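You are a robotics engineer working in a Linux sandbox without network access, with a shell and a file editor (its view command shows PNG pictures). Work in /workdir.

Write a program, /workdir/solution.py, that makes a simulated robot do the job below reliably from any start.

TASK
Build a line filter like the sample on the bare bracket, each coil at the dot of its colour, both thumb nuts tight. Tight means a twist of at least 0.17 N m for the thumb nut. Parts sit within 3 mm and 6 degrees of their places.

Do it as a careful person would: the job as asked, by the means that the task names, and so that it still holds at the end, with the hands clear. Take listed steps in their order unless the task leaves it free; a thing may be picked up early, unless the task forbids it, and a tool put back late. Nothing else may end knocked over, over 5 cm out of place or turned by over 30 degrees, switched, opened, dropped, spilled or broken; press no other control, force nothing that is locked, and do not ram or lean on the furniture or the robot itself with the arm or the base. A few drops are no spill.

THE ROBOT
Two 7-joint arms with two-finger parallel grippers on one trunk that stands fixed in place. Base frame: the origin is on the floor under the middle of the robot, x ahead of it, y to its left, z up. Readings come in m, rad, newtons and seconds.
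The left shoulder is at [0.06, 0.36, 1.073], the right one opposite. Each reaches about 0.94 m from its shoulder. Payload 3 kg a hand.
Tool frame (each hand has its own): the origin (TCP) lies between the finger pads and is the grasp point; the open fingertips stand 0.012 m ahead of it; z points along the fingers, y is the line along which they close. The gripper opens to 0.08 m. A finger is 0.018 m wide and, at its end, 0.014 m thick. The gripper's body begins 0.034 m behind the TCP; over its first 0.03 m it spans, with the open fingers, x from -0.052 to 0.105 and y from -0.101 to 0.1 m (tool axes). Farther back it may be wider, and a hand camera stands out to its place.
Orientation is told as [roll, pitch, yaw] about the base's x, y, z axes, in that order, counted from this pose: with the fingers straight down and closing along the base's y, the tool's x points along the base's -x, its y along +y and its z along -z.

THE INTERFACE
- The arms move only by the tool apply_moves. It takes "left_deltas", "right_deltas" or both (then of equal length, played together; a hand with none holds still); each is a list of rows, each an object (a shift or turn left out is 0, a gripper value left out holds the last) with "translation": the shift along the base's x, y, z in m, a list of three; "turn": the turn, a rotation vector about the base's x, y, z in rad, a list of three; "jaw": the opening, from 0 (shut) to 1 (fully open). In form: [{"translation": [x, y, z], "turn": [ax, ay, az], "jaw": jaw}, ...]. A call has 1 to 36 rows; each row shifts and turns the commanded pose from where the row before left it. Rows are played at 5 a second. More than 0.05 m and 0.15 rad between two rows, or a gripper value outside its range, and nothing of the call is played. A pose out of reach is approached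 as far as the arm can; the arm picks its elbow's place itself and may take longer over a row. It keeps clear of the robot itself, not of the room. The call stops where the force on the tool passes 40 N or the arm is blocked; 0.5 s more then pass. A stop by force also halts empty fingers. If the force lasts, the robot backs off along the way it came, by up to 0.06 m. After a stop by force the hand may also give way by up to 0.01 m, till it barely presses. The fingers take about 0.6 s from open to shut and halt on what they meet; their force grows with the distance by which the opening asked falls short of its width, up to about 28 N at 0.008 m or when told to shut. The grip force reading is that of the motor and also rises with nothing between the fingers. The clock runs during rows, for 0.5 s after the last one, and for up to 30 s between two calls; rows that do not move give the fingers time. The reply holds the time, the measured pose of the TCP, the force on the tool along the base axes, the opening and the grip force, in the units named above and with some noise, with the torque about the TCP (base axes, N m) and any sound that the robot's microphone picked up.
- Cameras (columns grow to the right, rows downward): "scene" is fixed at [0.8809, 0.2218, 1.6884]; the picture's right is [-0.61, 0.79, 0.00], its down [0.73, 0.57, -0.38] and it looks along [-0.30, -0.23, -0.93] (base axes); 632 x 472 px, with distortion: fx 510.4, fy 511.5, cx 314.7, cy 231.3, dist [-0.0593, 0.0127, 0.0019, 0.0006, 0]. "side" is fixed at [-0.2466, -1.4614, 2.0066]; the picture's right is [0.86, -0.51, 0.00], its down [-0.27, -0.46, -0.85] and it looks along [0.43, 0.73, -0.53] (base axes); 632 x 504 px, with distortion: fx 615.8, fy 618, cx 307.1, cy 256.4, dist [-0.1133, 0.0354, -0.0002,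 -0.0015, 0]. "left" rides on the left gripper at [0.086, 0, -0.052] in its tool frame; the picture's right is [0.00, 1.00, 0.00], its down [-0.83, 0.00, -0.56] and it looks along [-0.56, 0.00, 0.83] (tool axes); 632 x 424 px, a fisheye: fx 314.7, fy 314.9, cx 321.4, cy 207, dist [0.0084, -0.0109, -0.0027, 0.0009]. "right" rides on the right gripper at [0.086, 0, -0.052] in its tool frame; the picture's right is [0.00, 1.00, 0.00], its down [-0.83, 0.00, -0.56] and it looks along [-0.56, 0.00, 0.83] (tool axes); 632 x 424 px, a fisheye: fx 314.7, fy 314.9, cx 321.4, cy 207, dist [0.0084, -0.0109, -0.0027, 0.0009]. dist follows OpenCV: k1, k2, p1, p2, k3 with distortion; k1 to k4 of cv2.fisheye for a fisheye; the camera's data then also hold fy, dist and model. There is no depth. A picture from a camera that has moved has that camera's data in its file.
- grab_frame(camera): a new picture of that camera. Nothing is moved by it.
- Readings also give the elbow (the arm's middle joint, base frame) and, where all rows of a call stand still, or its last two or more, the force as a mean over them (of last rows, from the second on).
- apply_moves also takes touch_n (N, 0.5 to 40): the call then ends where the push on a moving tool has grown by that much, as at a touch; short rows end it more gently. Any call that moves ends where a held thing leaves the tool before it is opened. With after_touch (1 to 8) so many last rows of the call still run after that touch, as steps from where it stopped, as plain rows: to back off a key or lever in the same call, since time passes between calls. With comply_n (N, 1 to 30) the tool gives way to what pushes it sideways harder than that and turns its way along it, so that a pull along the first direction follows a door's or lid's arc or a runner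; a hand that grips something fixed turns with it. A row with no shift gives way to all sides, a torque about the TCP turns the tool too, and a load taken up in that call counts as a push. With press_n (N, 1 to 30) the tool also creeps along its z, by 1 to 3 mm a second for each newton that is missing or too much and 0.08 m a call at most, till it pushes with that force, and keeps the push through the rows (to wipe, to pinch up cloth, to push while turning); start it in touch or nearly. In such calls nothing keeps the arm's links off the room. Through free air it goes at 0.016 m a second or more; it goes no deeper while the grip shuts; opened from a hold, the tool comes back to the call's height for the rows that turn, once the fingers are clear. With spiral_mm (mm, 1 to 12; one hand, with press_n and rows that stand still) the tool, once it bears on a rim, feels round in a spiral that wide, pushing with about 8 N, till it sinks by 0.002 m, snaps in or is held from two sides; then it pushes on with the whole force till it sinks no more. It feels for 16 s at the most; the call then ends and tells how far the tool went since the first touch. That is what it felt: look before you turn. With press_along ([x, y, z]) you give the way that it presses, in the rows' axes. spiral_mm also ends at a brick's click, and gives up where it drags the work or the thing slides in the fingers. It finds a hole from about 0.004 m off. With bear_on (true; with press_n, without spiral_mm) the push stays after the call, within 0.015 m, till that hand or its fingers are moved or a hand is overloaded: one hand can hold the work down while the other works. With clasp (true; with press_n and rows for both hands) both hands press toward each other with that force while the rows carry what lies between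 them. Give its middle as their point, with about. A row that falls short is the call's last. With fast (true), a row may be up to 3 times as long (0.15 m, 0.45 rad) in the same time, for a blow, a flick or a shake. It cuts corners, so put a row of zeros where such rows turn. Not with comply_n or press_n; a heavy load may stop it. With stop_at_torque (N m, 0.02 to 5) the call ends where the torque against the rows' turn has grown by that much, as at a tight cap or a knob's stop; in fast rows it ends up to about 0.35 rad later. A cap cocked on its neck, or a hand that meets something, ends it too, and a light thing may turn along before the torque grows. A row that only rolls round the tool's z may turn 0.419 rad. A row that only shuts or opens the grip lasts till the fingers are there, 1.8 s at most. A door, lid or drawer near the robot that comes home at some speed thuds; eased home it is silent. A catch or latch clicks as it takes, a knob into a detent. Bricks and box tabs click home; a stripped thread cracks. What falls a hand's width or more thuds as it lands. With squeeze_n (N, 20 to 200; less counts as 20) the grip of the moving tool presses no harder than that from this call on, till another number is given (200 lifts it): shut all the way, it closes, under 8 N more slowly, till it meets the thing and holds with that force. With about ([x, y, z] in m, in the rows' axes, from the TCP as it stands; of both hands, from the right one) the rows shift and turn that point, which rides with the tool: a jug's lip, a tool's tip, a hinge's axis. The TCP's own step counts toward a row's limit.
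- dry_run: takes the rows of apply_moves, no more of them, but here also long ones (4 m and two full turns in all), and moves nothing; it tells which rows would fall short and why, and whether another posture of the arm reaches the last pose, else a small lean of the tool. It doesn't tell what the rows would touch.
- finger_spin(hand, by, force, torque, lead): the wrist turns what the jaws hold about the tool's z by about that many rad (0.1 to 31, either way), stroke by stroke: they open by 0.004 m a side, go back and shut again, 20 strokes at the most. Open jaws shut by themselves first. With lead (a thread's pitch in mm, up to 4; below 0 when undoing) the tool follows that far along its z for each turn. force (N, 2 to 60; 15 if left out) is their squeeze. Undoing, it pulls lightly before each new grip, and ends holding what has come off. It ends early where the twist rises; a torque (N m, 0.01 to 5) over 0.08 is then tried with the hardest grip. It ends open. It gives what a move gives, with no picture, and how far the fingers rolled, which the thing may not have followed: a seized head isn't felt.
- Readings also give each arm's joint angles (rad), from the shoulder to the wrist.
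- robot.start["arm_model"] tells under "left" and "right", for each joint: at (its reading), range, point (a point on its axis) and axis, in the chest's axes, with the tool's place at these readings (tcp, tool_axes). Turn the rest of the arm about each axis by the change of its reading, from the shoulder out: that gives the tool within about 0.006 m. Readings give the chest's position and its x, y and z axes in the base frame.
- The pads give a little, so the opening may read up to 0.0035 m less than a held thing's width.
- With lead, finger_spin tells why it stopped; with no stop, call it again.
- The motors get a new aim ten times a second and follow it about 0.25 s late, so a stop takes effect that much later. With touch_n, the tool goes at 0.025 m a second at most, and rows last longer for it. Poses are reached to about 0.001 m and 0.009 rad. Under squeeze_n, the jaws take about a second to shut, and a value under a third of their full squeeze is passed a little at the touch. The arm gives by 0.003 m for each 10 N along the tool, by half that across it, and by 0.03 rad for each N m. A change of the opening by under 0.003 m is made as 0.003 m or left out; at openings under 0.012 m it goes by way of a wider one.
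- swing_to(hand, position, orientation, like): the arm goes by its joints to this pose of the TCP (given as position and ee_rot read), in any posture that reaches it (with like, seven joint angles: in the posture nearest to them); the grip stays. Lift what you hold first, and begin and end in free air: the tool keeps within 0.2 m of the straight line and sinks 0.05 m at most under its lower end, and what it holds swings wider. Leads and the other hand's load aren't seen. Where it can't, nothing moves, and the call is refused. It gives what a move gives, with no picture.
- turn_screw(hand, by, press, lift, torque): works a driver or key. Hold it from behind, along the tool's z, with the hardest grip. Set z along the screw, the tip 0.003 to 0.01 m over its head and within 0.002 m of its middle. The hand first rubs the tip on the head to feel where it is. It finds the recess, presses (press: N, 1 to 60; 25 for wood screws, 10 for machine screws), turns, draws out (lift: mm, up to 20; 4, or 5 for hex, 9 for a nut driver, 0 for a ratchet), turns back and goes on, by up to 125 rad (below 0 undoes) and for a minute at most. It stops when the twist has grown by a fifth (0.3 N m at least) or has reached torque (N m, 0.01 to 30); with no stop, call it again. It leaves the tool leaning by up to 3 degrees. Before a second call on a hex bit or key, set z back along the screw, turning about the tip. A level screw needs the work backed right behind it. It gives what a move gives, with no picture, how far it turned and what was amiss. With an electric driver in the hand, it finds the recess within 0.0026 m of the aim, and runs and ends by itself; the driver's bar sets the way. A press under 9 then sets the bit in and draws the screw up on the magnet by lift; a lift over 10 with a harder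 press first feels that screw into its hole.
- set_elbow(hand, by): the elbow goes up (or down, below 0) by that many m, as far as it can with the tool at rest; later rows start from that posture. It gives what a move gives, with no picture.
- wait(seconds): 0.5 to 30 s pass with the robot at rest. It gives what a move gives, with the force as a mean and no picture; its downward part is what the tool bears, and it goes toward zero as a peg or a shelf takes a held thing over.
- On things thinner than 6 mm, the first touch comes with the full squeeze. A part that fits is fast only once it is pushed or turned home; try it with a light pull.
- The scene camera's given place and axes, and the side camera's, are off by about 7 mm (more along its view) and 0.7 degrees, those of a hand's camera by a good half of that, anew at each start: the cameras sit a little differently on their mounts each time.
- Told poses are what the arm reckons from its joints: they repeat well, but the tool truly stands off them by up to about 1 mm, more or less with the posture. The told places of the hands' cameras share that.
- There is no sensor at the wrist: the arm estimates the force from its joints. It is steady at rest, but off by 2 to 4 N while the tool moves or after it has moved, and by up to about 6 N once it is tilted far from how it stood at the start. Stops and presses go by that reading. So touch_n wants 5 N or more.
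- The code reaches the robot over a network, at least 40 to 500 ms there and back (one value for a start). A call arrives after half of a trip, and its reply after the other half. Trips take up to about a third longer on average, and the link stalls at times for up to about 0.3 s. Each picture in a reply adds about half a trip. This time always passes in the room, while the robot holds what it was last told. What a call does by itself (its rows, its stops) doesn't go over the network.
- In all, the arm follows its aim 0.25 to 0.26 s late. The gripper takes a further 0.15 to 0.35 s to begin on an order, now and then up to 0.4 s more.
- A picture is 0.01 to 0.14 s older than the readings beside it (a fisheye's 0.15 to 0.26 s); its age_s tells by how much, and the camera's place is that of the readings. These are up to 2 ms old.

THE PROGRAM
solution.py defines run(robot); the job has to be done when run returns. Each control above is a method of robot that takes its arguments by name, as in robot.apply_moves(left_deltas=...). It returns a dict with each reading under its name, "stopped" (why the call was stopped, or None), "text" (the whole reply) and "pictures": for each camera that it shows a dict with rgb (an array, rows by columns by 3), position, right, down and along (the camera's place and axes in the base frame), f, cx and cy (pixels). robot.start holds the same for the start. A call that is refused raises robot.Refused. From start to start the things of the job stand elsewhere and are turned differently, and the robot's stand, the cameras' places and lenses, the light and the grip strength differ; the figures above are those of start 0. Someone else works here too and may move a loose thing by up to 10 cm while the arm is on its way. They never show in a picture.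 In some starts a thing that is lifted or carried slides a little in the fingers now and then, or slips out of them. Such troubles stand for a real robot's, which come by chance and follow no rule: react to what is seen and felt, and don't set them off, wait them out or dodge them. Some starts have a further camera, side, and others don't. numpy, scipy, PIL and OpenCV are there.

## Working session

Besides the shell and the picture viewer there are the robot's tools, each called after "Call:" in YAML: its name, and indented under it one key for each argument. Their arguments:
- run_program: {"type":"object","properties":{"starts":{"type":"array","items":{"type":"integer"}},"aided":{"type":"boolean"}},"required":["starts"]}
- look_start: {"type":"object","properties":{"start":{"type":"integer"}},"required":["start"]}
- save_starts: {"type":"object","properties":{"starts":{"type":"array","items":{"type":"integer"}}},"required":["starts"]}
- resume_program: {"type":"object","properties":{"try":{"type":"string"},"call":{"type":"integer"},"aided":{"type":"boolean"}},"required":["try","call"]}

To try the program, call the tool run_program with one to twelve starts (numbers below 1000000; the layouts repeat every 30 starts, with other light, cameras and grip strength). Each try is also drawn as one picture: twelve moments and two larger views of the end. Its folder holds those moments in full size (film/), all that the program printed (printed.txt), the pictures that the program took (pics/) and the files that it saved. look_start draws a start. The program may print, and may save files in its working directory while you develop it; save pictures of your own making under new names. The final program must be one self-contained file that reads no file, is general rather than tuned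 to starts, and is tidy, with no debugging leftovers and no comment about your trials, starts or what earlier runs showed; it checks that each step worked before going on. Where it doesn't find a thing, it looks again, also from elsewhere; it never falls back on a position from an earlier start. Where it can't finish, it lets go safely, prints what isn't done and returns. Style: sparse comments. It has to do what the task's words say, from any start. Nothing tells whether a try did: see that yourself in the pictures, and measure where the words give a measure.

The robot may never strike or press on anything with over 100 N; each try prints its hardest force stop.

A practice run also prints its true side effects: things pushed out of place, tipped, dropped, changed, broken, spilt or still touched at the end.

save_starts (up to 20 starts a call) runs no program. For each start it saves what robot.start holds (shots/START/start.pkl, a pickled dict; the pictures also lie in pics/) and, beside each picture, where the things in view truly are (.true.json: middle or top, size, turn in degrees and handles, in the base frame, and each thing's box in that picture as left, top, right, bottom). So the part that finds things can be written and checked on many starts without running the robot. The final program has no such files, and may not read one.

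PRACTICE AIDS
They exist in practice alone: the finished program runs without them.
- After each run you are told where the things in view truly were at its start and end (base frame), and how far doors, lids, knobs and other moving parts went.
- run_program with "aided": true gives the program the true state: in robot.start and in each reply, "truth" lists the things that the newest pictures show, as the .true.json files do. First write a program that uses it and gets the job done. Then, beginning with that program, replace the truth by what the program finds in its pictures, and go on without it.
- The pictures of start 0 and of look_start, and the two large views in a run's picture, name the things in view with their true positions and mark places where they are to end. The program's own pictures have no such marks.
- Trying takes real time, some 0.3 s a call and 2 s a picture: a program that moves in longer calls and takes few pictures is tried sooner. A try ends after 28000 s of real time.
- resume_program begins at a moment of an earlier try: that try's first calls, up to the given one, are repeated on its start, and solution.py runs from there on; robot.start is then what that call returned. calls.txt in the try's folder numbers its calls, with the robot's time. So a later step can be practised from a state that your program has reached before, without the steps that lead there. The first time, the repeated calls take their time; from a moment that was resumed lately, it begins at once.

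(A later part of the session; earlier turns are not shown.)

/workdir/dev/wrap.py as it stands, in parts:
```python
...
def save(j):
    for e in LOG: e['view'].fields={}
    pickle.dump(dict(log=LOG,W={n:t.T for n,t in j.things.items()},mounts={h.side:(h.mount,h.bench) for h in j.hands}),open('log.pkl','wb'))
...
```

Call:
run_program:
  starts: [550,527,511,512,513,514,515,516,517,518,519,520]

```text
start 550: the program ran to its end; ended at 804 s after 292 calls; force stops 0; side effects: none; picture: runs/038_start550/film.png
truly, at the start (base frame, m): filter bracket middle [0.773, 0.008, 0.81], turned -83.0 degrees; laminated core middle [0.676, 0.201, 0.788], turned 84.0 degrees; laminated yoke middle [0.799, -0.119, 0.767], turned 142.0 degrees; clamp strap middle [0.755, 0.215, 0.764], turned -98.0 degrees; red filter coil middle [0.712, -0.118, 0.78], turned -71.0 degrees; green filter coil middle [0.835, 0.199, 0.78], turned -148.0 degrees; thumb nut middle [0.692, -0.209, 0.766], turned 20.0 degrees; thumb nut middle [0.879, -0.1, 0.766], turned -63.0 degrees
truly, at the end (base frame, m): filter bracket middle [0.772, 0.008, 0.81], turned -82.0 degrees; laminated core middle [0.773, 0.008, 0.804], turned 98.0 degrees; laminated yoke middle [0.773, 0.007, 0.839], turned -82.0 degrees; clamp strap middle [0.772, 0.008, 0.845], turned -82.0 degrees; red filter coil middle [0.77, 0.032, 0.81], turned -82.0 degrees; green filter coil middle [0.776, -0.016, 0.81], turned 98.0 degrees; thumb nut middle [0.779, -0.043, 0.856], turned 51.0 degrees; thumb nut middle [0.766, 0.058, 0.856], turned 106.0 degrees
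The filter is built and both nuts are tight.

start 527: the program ran to its end; ended at 961 s after 389 calls; force stops 0; side effects: none; picture: runs/038_start527/film.png
truly, at the start (base frame, m): filter bracket middle [0.719, 0.228, 0.81], turned -84.0 degrees; laminated core middle [0.703, 0.383, 0.788], turned 107.0 degrees; laminated yoke middle [0.695, -0.089, 0.767], turned 95.0 degrees; clamp strap middle [0.864, 0.187, 0.764], turned 75.0 degrees; red filter coil middle [0.684, 0.095, 0.78], turned -65.0 degrees; green filter coil middle [0.815, 0.295, 0.78], turned -83.0 degrees; thumb nut middle [0.786, 0.114, 0.766], turned -115.0 degrees; thumb nut middle [0.749, 0.028, 0.766], turned -79.0 degrees; sample filter middle [0.854, -0.02, 0.827], turned -85.0 degrees
truly, at the end (base frame, m): filter bracket middle [0.718, 0.227, 0.81], turned -85.0 degrees; laminated core middle [0.718, 0.227, 0.804], turned 95.0 degrees; laminated yoke middle [0.718, 0.227, 0.839], turned 95.0 degrees; clamp strap middle [0.718, 0.227, 0.845], turned 95.0 degrees; red filter coil middle [0.716, 0.251, 0.81], turned -85.0 degrees; green filter coil middle [0.72, 0.203, 0.81], turned 95.0 degrees; thumb nut middle [0.722, 0.176, 0.856], turned -9.0 degrees; thumb nut middle [0.714, 0.278, 0.856], turned -56.0 degrees
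Trouble: the green coil does not lie where and how it was taken to
Trouble: the first nut slipped out of the fingers
The filter is built and both nuts are tight.

start 511: the program ran to its end; ended at 832 s after 362 calls; force stops 0; side effects: none; picture: runs/038_start511/film.png
truly, at the start (base frame, m): filter bracket middle [0.606, 0.232, 0.81], turned -103.0 degrees; laminated core middle [0.742, 0.304, 0.788], turned 2.0 degrees; laminated yoke middle [0.648, 0.089, 0.767], turned -55.0 degrees; clamp strap middle [0.738, 0.197, 0.764], turned 126.0 degrees; red filter coil middle [0.57, 0.089, 0.78], turned 73.0 degrees; green filter coil middle [0.719, 0.379, 0.78], turned -5.0 degrees; thumb nut middle [0.6, -0.023, 0.766], turned -125.0 degrees; thumb nut middle [0.666, -0.006, 0.766], turned 62.0 degrees; copper coil middle [0.852, 0.29, 0.778], turned -125.0 degrees; choke core middle [0.856, 0.303, 0.778], turned -125.0 degrees
truly, at the end (base frame, m): filter bracket middle [0.604, 0.232, 0.81], turned -102.0 degrees; laminated core middle [0.604, 0.232, 0.804], turned -102.0 degrees; laminated yoke middle [0.605, 0.233, 0.839], turned -103.0 degrees; clamp strap middle [0.605, 0.232, 0.845], turned 77.0 degrees; red filter coil middle [0.609, 0.255, 0.81], turned -102.0 degrees; green filter coil middle [0.6, 0.208, 0.81], turned -102.0 degrees; thumb nut middle [0.594, 0.182, 0.856], turned 114.0 degrees; thumb nut middle [0.615, 0.282, 0.856], turned -62.0 degrees
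Trouble: the second nut slipped out of the fingers
The filter is built and both nuts are tight.

start 512: the program ran to its end; ended at 852 s after 307 calls; force stops 0; side effects: none; picture: runs/038_start512/film.png
truly, at the start (base frame, m): filter bracket middle [0.623, 0.17, 0.81], turned -178.0 degrees; laminated core middle [0.652, 0.306, 0.788], turned -150.0 degrees; laminated yoke middle [0.671, -0.02, 0.767], turned -64.0 degrees; clamp strap middle [0.749, 0.127, 0.764], turned -92.0 degrees; red filter coil middle [0.648, 0.065, 0.78], turned -43.0 degrees; green filter coil middle [0.721, 0.408, 0.78], turned 156.0 degrees; thumb nut middle [0.573, -0.087, 0.766], turned -99.0 degrees; thumb nut middle [0.585, 0.041, 0.766], turned -92.0 degrees; sample filter middle [0.76, -0.085, 0.827], turned -90.0 degrees; copper coil middle [0.852, 0.24, 0.778], turned -125.0 degrees; choke core middle [0.856, 0.253, 0.778], turned -125.0 degrees; copper coil middle [0.866, 0.261, 0.778], turned -125.0 degrees; copper coil middle [0.865, 0.171, 0.778], turned -70.0 degrees; choke core middle [0.865, 0.158, 0.778], turned -70.0 degrees; steel yoke middle [0.881, 0.235, 0.778], turned -125.0 degrees
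truly, at the end (base frame, m): filter bracket middle [0.621, 0.17, 0.81], turned -178.0 degrees; laminated core middle [0.621, 0.17, 0.804], turned -178.0 degrees; laminated yoke middle [0.621, 0.17, 0.839], turned 2.0 degrees; clamp strap middle [0.622, 0.17, 0.845], turned -178.0 degrees; red filter coil middle [0.645, 0.17, 0.81], turned -178.0 degrees; green filter coil middle [0.597, 0.168, 0.81], turned -178.0 degrees; thumb nut middle [0.571, 0.168, 0.856], turned -134.0 degrees; thumb nut middle [0.672, 0.172, 0.856], turned -47.0 degrees
Trouble: the green coil does not lie where and how it was taken to
The filter is built and both nuts are tight.

start 513: the program ran to its end; ended at 784 s after 264 calls; force stops 0; side effects: none; picture: runs/038_start513/film.png
truly, at the start (base frame, m): filter bracket middle [0.666, 0.238, 0.81], turned -89.0 degrees; laminated core middle [0.829, 0.314, 0.788], turned -101.0 degrees; laminated yoke middle [0.649, -0.119, 0.767], turned 53.0 degrees; clamp strap middle [0.78, 0.136, 0.764], turned -75.0 degrees; red filter coil middle [0.665, 0.07, 0.78], turned -68.0 degrees; green filter coil middle [0.76, 0.241, 0.78], turned -17.0 degrees; thumb nut middle [0.709, 0.002, 0.766], turned -71.0 degrees; thumb nut middle [0.654, -0.014, 0.766], turned 95.0 degrees; sample filter middle [0.806, -0.102, 0.827], turned -94.0 degrees
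truly, at the end (base frame, m): filter bracket middle [0.663, 0.238, 0.81], turned -90.0 degrees; laminated core middle [0.663, 0.238, 0.804], turned -91.0 degrees; laminated yoke middle [0.664, 0.239, 0.839], turned 89.0 degrees; clamp strap middle [0.664, 0.238, 0.845], turned -91.0 degrees; red filter coil middle [0.663, 0.262, 0.81], turned -91.0 degrees; green filter coil middle [0.663, 0.214, 0.81], turned 89.0 degrees; thumb nut middle [0.664, 0.289, 0.856], turned 146.0 degrees; thumb nut middle [0.663, 0.187, 0.856], turned 34.0 degrees
The filter is built and both nuts are tight.

start 514: the program ran to its end; ended at 763 s after 275 calls; force stops 0; side effects: none; picture: runs/038_start514/film.png
truly, at the start (base frame, m): filter bracket middle [0.676, 0.139, 0.81], turned 20.0 degrees; laminated core middle [0.804, 0.094, 0.788], turned 109.0 degrees; laminated yoke middle [0.78, -0.005, 0.767], turned -71.0 degrees; clamp strap middle [0.775, 0.284, 0.764], turned 11.0 degrees; red filter coil middle [0.657, 0.001, 0.78], turned 37.0 degrees; green filter coil middle [0.663, 0.247, 0.78], turned -105.0 degrees; thumb nut middle [0.626, -0.088, 0.766], turned 162.0 degrees; thumb nut middle [0.647, -0.17, 0.766], turned 159.0 degrees; sample filter middle [0.771, -0.152, 0.827], turned -97.0 degrees
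truly, at the end (base frame, m): filter bracket middle [0.676, 0.138, 0.81], turned 20.0 degrees; laminated core middle [0.676, 0.138, 0.804], turned -160.0 degrees; laminated yoke middle [0.675, 0.138, 0.839], turned 20.0 degrees; clamp strap middle [0.675, 0.138, 0.845], turned 20.0 degrees; red filter coil middle [0.653, 0.13, 0.81], turned 20.0 degrees; green filter coil middle [0.698, 0.146, 0.81], turned -160.0 degrees; thumb nut middle [0.628, 0.12, 0.856], turned 55.0 degrees; thumb nut middle [0.723, 0.156, 0.856], turned -11.0 degrees
The filter is built and both nuts are tight.

start 515: the program ran to its end; ended at 790 s after 288 calls; force stops 0; side effects: none; picture: runs/038_start515/film.png
truly, at the start (base frame, m): filter bracket middle [0.604, 0.247, 0.81], turned -93.0 degrees; laminated core middle [0.562, 0.396, 0.788], turned 88.0 degrees; laminated yoke middle [0.759, 0.155, 0.767], turned 175.0 degrees; clamp strap middle [0.724, 0.24, 0.764], turned -136.0 degrees; red filter coil middle [0.595, 0.094, 0.78], turned 112.0 degrees; green filter coil middle [0.704, 0.433, 0.78], turned 154.0 degrees; thumb nut middle [0.618, 0.002, 0.766], turned -105.0 degrees; thumb nut middle [0.664, 0.088, 0.766], turned 107.0 degrees; sample filter middle [0.762, -0.001, 0.827], turned -91.0 degrees; mobile phone middle [0.912, -0.206, 0.765], turned -71.0 degrees
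truly, at the end (base frame, m): filter bracket middle [0.604, 0.247, 0.81], turned -92.0 degrees; laminated core middle [0.604, 0.246, 0.804], turned 88.0 degrees; laminated yoke middle [0.604, 0.246, 0.839], turned -93.0 degrees; clamp strap middle [0.604, 0.246, 0.845], turned 87.0 degrees; red filter coil middle [0.605, 0.27, 0.81], turned 88.0 degrees; green filter coil middle [0.603, 0.222, 0.81], turned 88.0 degrees; thumb nut middle [0.606, 0.297, 0.856], turned -158.0 degrees; thumb nut middle [0.602, 0.196, 0.856], turned 36.0 degrees
The filter is built and both nuts are tight.

start 516: the program ran to its end; ended at 770 s after 281 calls; force stops 0; side effects: none; picture: runs/038_start516/film.png
truly, at the start (base frame, m): filter bracket middle [0.677, 0.153, 0.81], turned -89.0 degrees; laminated core middle [0.638, 0.319, 0.788], turned 74.0 degrees; laminated yoke middle [0.806, -0.003, 0.767], turned 119.0 degrees; clamp strap middle [0.801, 0.149, 0.764], turned -90.0 degrees; red filter coil middle [0.656, -0.017, 0.78], turned -110.0 degrees; green filter coil middle [0.708, 0.301, 0.78], turned 9.0 degrees; thumb nut middle [0.619, -0.087, 0.766], turned -129.0 degrees; thumb nut middle [0.733, -0.063, 0.766], turned 75.0 degrees; sample filter middle [0.813, -0.17, 0.827], turned -89.0 degrees; flat screwdriver middle [0.983, -0.12, 0.772], turned 5.0 degrees; choke core middle [0.906, 0.203, 0.778], turned -125.0 degrees; copper coil middle [0.902, 0.19, 0.778], turned -125.0 degrees
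truly, at the end (base frame, m): filter bracket middle [0.677, 0.154, 0.81], turned -92.0 degrees; laminated core middle [0.677, 0.154, 0.804], turned 88.0 degrees; laminated yoke middle [0.677, 0.154, 0.839], turned 88.0 degrees; clamp strap middle [0.676, 0.153, 0.845], turned -92.0 degrees; red filter coil middle [0.677, 0.178, 0.81], turned -92.0 degrees; green filter coil middle [0.677, 0.13, 0.81], turned -92.0 degrees; thumb nut middle [0.679, 0.205, 0.856], turned 177.0 degrees; thumb nut middle [0.676, 0.103, 0.856], turned 66.0 degrees
The filter is built and both nuts are tight.

start 517: the program ran to its end; ended at 1023 s after 456 calls; force stops 0; side effects: none; picture: runs/038_start517/film.png
truly, at the start (base frame, m): filter bracket middle [0.679, 0.054, 0.81], turned -97.0 degrees; laminated core middle [0.745, 0.179, 0.788], turned 24.0 degrees; laminated yoke middle [0.69, -0.22, 0.767], turned 18.0 degrees; clamp strap middle [0.807, 0.054, 0.764], turned 84.0 degrees; red filter coil middle [0.712, -0.096, 0.78], turned -78.0 degrees; green filter coil middle [0.639, 0.294, 0.78], turned -92.0 degrees; thumb nut middle [0.635, -0.163, 0.766], turned -54.0 degrees; thumb nut middle [0.653, -0.076, 0.766], turned 27.0 degrees; copper coil middle [0.902, 0.14, 0.778], turned -125.0 degrees; choke core middle [0.906, 0.153, 0.778], turned -125.0 degrees; copper coil middle [0.916, 0.161, 0.778], turned -125.0 degrees; copper coil middle [0.915, 0.071, 0.778], turned -70.0 degrees; choke core middle [0.915, 0.058, 0.778], turned -70.0 degrees; steel yoke middle [0.931, 0.135, 0.778], turned -125.0 degrees; copper coil middle [0.923, 0.048, 0.778], turned -70.0 degrees; steel yoke middle [0.944, 0.069, 0.778], turned -70.0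 degrees
truly, at the end (base frame, m): filter bracket middle [0.679, 0.055, 0.81], turned -97.0 degrees; laminated core middle [0.679, 0.055, 0.804], turned -98.0 degrees; laminated yoke middle [0.679, 0.055, 0.839], turned 83.0 degrees; clamp strap middle [0.679, 0.056, 0.845], turned 83.0 degrees; red filter coil middle [0.682, 0.079, 0.81], turned -98.0 degrees; green filter coil middle [0.675, 0.031, 0.81], turned -98.0 degrees; thumb nut middle [0.672, 0.004, 0.856], turned -56.0 degrees; thumb nut middle [0.685, 0.105, 0.856], turned -62.0 degrees
Trouble: the strap does not go into its place
The filter is built and both nuts are tight.

start 518: the program ran to its end; ended at 923 s after 317 calls; force stops 0; side effects: none; picture: runs/038_start518/film.png
truly, at the start (base frame, m): filter bracket middle [0.716, 0.156, 0.81], turned -73.0 degrees; laminated core middle [0.69, 0.32, 0.788], turned -116.0 degrees; laminated yoke middle [0.758, -0.103, 0.767], turned -22.0 degrees; clamp strap middle [0.828, 0.106, 0.764], turned 101.0 degrees; red filter coil middle [0.687, 0.011, 0.78], turned -87.0 degrees; green filter coil middle [0.86, 0.37, 0.78], turned 62.0 degrees; thumb nut middle [0.71, -0.045, 0.766], turned 36.0 degrees; thumb nut middle [0.748, 0.002, 0.766], turned -168.0 degrees; sample filter middle [0.864, -0.101, 0.827], turned -90.0 degrees; copper coil middle [0.952, 0.24, 0.778], turned -125.0 degrees; choke core middle [0.956, 0.253, 0.778], turned -125.0 degrees; copper coil middle [0.966, 0.261, 0.778], turned -125.0 degrees; copper coil middle [0.965, 0.171, 0.778], turned -70.0 degrees; choke core middle [0.965, 0.158, 0.778], turned -70.0 degrees; steel yoke middle [0.981, 0.235, 0.778], turned -125.0 degrees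; copper coil middle [0.973, 0.148, 0.778], turned -70.0 degrees
truly, at the end (base frame, m): filter bracket middle [0.715, 0.156, 0.81], turned -74.0 degrees; laminated core middle [0.715, 0.155, 0.804], turned 106.0 degrees; laminated yoke middle [0.713, 0.156, 0.839], turned -74.0 degrees; clamp strap middle [0.714, 0.155, 0.845], turned 106.0 degrees; red filter coil middle [0.708, 0.178, 0.81], turned -74.0 degrees; green filter coil middle [0.721, 0.132, 0.81], turned -74.0 degrees; thumb nut middle [0.7, 0.205, 0.856], turned 57.0 degrees; thumb nut middle [0.729, 0.107, 0.856], turned -70.0 degrees
Trouble: the yoke slipped out of the fingers
The filter is built and both nuts are tight.

start 519: the program ran to its end; ended at 1141 s after 379 calls; force stops 0; side effects: none; picture: runs/038_start519/film.png
truly, at the start (base frame, m): filter bracket middle [0.625, 0.043, 0.81], turned 79.0 degrees; laminated core middle [0.691, 0.172, 0.788], turned -23.0 degrees; laminated yoke middle [0.756, -0.091, 0.767], turned 16.0 degrees; clamp strap middle [0.741, 0.005, 0.764], turned -65.0 degrees; red filter coil middle [0.628, -0.099, 0.78], turned -180.0 degrees; green filter coil middle [0.584, 0.201, 0.78], turned 39.0 degrees; thumb nut middle [0.671, -0.152, 0.766], turned -81.0 degrees; thumb nut middle [0.611, -0.178, 0.766], turned -102.0 degrees; choke core middle [0.856, 0.103, 0.778], turned -125.0 degrees; copper coil middle [0.852, 0.09, 0.778], turned -125.0 degrees; copper coil middle [0.866, 0.111, 0.778], turned -125.0 degrees; pliers middle [0.904, 0.222, 0.768], turned -15.0 degrees; steel yoke middle [0.881, 0.085, 0.778], turned -125.0 degrees; sample filter middle [0.759, -0.253, 0.827], turned -89.0 degrees;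 copper coil middle [0.865, 0.021, 0.778], turned -70.0 degrees; choke core middle [0.865, 0.008, 0.778], turned -70.0 degrees
truly, at the end (base frame, m): filter bracket middle [0.625, 0.043, 0.81], turned 79.0 degrees; laminated core middle [0.625, 0.043, 0.804], turned -101.0 degrees; laminated yoke middle [0.626, 0.043, 0.839], turned -101.0 degrees; clamp strap middle [0.626, 0.044, 0.845], turned -101.0 degrees; red filter coil middle [0.62, 0.019, 0.81], turned -101.0 degrees; green filter coil middle [0.629, 0.066, 0.81], turned -101.0 degrees; thumb nut middle [0.615, -0.007, 0.856], turned 50.0 degrees; thumb nut middle [0.634, 0.093, 0.856], turned -42.0 degrees
Trouble: the red coil does not lie where and how it was taken to
Trouble: the second nut slipped out of the fingers
The filter is built and both nuts are tight.

start 520: the program ran to its end; ended at 952 s after 349 calls; force stops 0; side effects: none; picture: runs/038_start520/film.png
truly, at the start (base frame, m): filter bracket middle [0.773, 0.008, 0.81], turned -83.0 degrees; laminated core middle [0.676, 0.201, 0.788], turned 84.0 degrees; laminated yoke middle [0.799, -0.119, 0.767], turned 142.0 degrees; clamp strap middle [0.755, 0.215, 0.764], turned -98.0 degrees; red filter coil middle [0.712, -0.118, 0.78], turned -71.0 degrees; green filter coil middle [0.834, 0.199, 0.78], turned -148.0 degrees; thumb nut middle [0.692, -0.209, 0.766], turned 20.0 degrees; thumb nut middle [0.879, -0.1, 0.766], turned -63.0 degrees
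truly, at the end (base frame, m): filter bracket middle [0.772, 0.008, 0.81], turned -83.0 degrees; laminated core middle [0.773, 0.008, 0.804], turned 97.0 degrees; laminated yoke middle [0.773, 0.008, 0.839], turned -83.0 degrees; clamp strap middle [0.773, 0.008, 0.845], turned -83.0 degrees; red filter coil middle [0.77, 0.032, 0.81], turned -83.0 degrees; green filter coil middle [0.776, -0.016, 0.81], turned 97.0 degrees; thumb nut middle [0.779, -0.043, 0.856], turned 26.0 degrees; thumb nut middle [0.766, 0.059, 0.856], turned 111.0 degrees
Trouble: the green coil does not lie where and how it was taken to
The filter is built and both nuts are tight.
```

View /workdir/runs/038_start517/film.png

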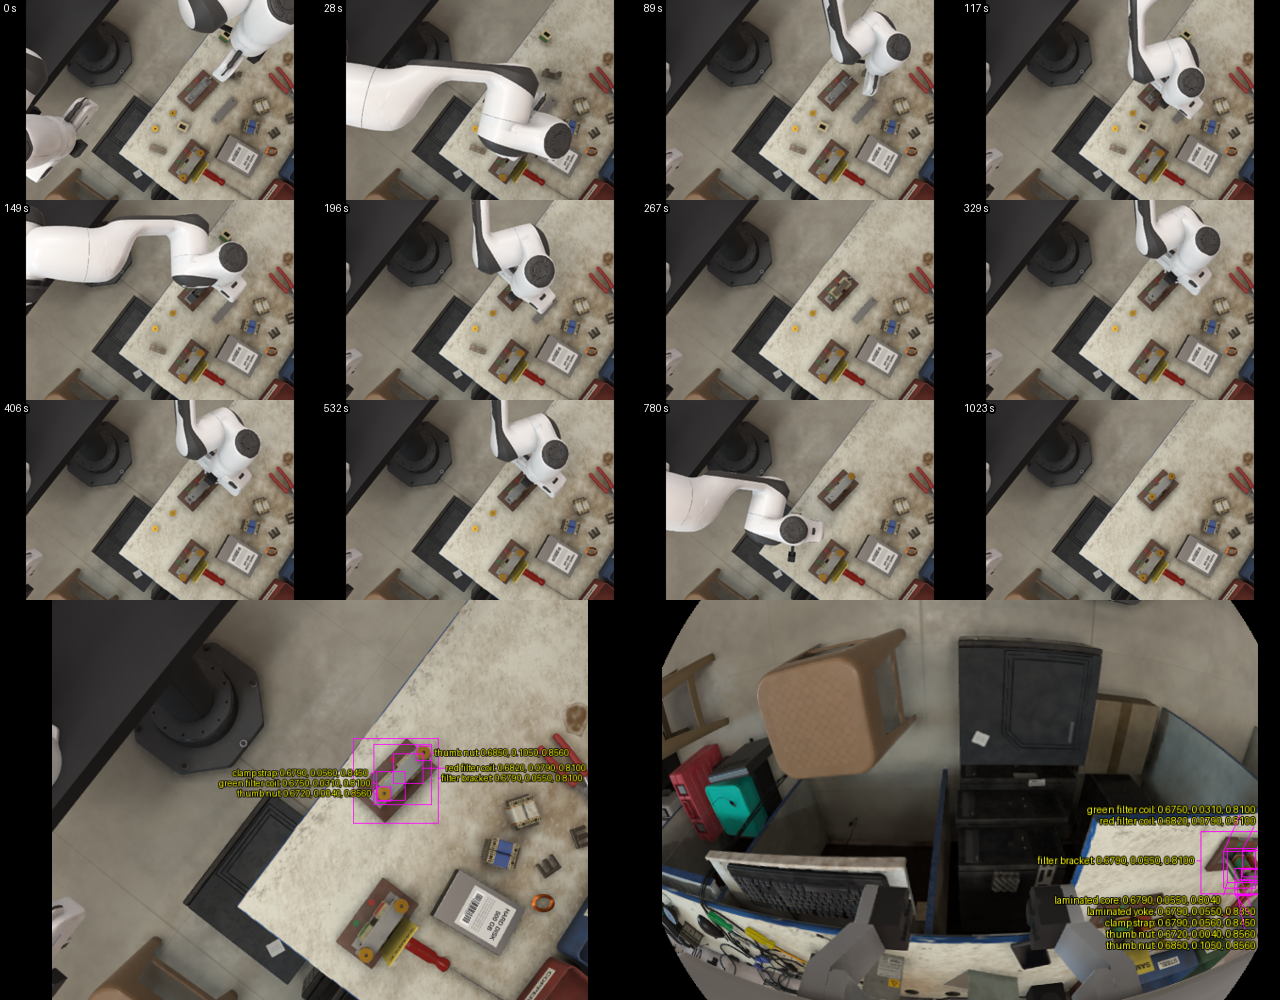

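```bash
cd /workdir; cmp solution.py runs/038_start520/solution.py && echo same-as-run; cp solution.py dev/verified_038.py; grep -n "open(\|truth\|pickle\|import\|print(" solution.py; grep -n "#" solution.py | grep -v -- "-----"; head -20 solution.py; for s in 550 527 511 512 513 514 515 516 517 518 519 520; do echo $s spins $(grep -c finger_spin runs/038_start$s/calls.txt) $(grep -ci "thud\|crack" runs/038_start$s/calls.txt); done; tail -12 runs/038_start517/calls.txt | cut -c1-200
```

```text
same-as-run
2:import copy
3:import itertools
4:from collections import Counter, namedtuple
6:import cv2
7:import numpy as np
8:from numpy.linalg import inv, norm
9:from scipy.fft import fft2, ifft2
10:from scipy.ndimage import distance_transform_edt, maximum_filter, maximum_filter1d
11:from scipy.optimize import least_squares
12:from scipy.spatial.transform import Rotation
1828:                print(f'Trouble: {trouble}')
1841:        print(f'The hands could not be parked: {trouble}')
1843:    print('Not mounted: ' + ', '.join(missing) if missing else 'The filter is built and both nuts are tight.')
1324:            self.built.pop()  # it lies loose on the core and may have been jolted
"""Builds a line filter on the bare bracket: core, coils, yoke, clamp strap, thumb nuts."""
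import copy
import itertools
from collections import Counter, namedtuple

import cv2
import numpy as np
from numpy.linalg import inv, norm
from scipy.fft import fft2, ifft2
from scipy.ndimage import distance_transform_edt, maximum_filter, maximum_filter1d
from scipy.optimize import least_squares
from scipy.spatial.transform import Rotation

MM = 1e-3
DEG = np.pi / 180
BENCH = 0.76
X, Y, Z = np.eye(3)
DOWN = np.diag([-1.0, 1.0, -1.0])
HALF_TURN = np.diag([-1.0, -1.0, 1.0, 1.0])

550 spins 6 0
527 spins 6 0
511 spins 6 0
512 spins 6 0
513 spins 6 0
514 spins 6 0
515 spins 6 0
516 spins 6 0
517 spins 5 0
518 spins 6 0
519 spins 6 0
520 spins 6 0
445 1007.7 s apply_moves
446 1008.6 s apply_moves
447 1009.5 s apply_moves
448 1010.4 s apply_moves
449 1011.3 s apply_moves
450 1012.2 s apply_moves
451 1013.3 s apply_moves
452 1014.8 s apply_moves
453 1016.0 s wait
454 1017.2 s wait
455 1018.5 s apply_moves
456 1022.8 s apply_moves
```

```bash
cd /workdir; python - <<'EOF'
import numpy as np, glob
from PIL import Image
R={550:[(772,8,-82),(773,8,98),(773,7,-82),(772,8,-82),(770,32,-82),(776,-16,98),(779,-43),(766,58)],
527:[(718,227,-85),(718,227,95),(718,227,95),(718,227,95),(716,251,-85),(720,203,95),(722,176),(714,278)],
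511:[(604,232,-102),(604,232,-102),(605,233,-103),(605,232,77),(609,255,-102),(600,208,-102),(594,182),(615,282)],
512:[(621,170,-178),(621,170,-178),(621,170,2),(622,170,-178),(645,170,-178),(597,168,-178),(571,168),(672,172)],
513:[(663,238,-90),(663,238,-91),(664,239,89),(664,238,-91),(663,262,-91),(663,214,89),(664,289),(663,187)],
514:[(676,138,20),(676,138,-160),(675,138,20),(675,138,20),(653,130,20),(698,146,-160),(628,120),(723,156)],
515:[(604,247,-92),(604,246,88),(604,246,-93),(604,246,87),(605,270,88),(603,222,88),(606,297),(602,196)],
516:[(677,154,-92),(677,154,88),(677,154,88),(676,153,-92),(677,178,-92),(677,130,-92),(679,205),(676,103)],
517:[(679,55,-97),(679,55,-98),(679,55,83),(679,56,83),(682,79,-98),(675,31,-98),(672,4),(685,105)],
518:[(715,156,-74),(715,155,106),(713,156,-74),(714,155,106),(708,178,-74),(721,132,-74),(700,205),(729,107)],
519:[(625,43,79),(625,43,-101),(626,43,-101),(626,44,-101),(620,19,-101),(629,66,-101),(615,-7),(634,93)],
520:[(772,8,-83),(773,8,97),(773,8,-83),(773,8,-83),(770,32,-83),(776,-16,97),(779,-43),(766,59)]}
for s,(b,*P) in R.items():
    a=np.radians(b[2]);M=np.array([[np.cos(a),np.sin(a)],[-np.sin(a),np.cos(a)]]);d=[];t=[]
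    for p,x in zip(P,(0,0,0,-24,24,None,None)):
        q=M@(np.array(p[:2])-b[:2]);x=np.sign(q[0])*51.1 if x is None else x
        d.append(np.hypot(q[0]-x,q[1]))
        if len(p)>2:t.append(abs((p[2]-b[2]+90)%180-90))
    print(s,'worst mm',round(max(d),1),'worst deg',max(t))
f=sorted(glob.glob('runs/038_start519/pics/*.png'));print(len(f))
f=f[len(f)//2-4::4][:9]
W=Image.new('RGB',(632*3,424*3))
for i,p in enumerate(f):W.paste(Image.open(p),(i%3*632,i//3*424))
W.resize((1422,954)).save('dev/v3.png')
EOF
```

```text
550 worst mm 1.4 worst deg 0
527 worst mm 0.5 worst deg 0
511 worst mm 1.4 worst deg 1
512 worst mm 1.2 worst deg 0
513 worst mm 1.4 worst deg 1
514 worst mm 1.1 worst deg 0
515 worst mm 1.1 worst deg 1
516 worst mm 1.4 worst deg 0
517 worst mm 1.1 worst deg 1
518 worst mm 2.0 worst deg 0
519 worst mm 1.4 worst deg 0
520 worst mm 1.1 worst deg 0
61
```

View /workdir/dev/v3.png

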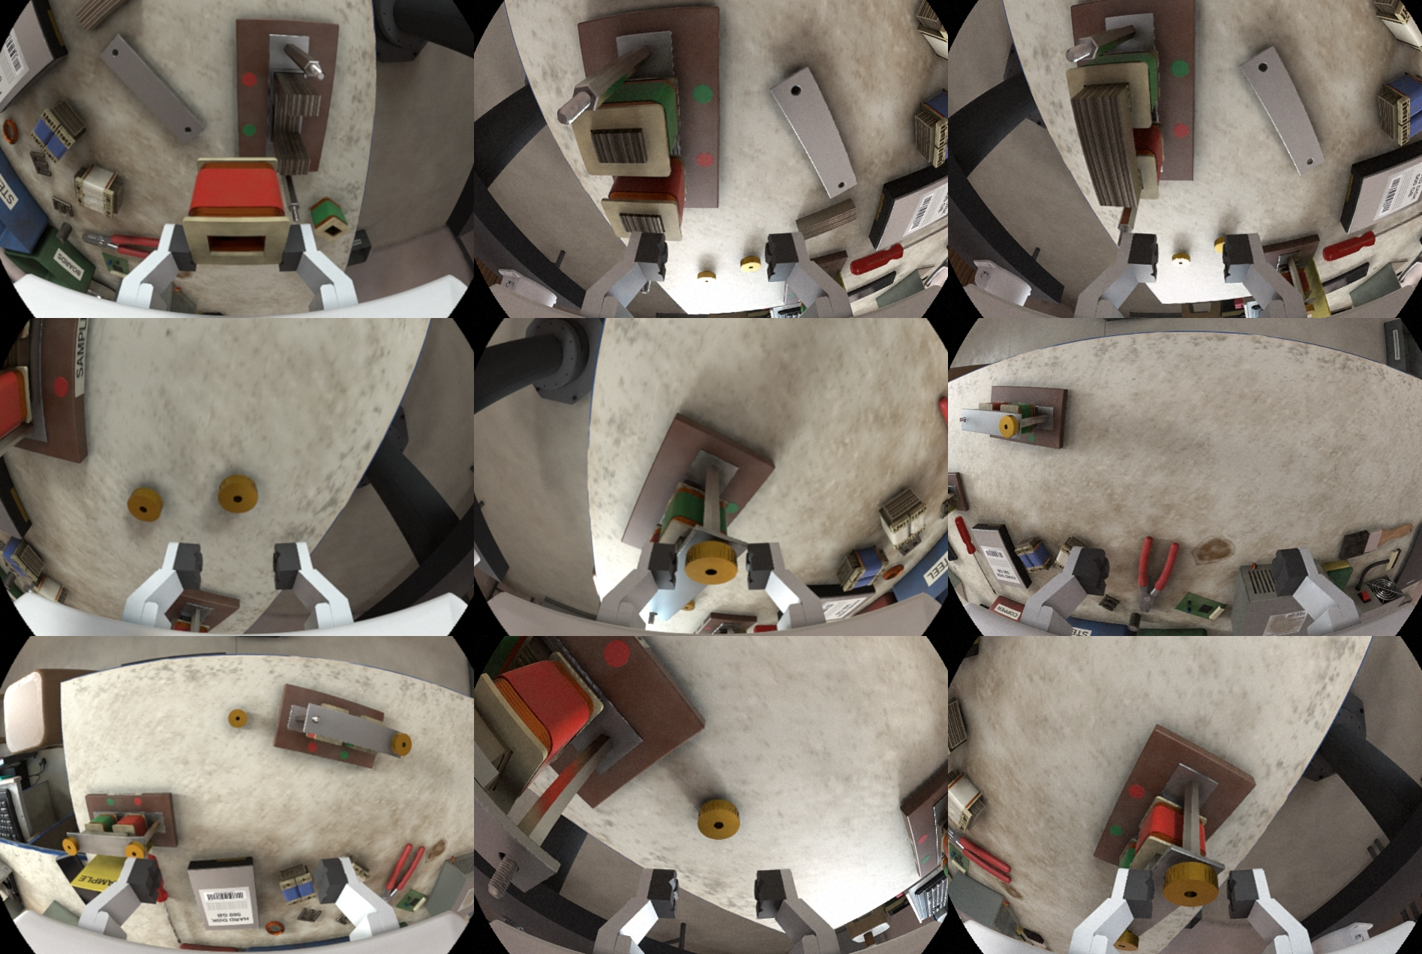

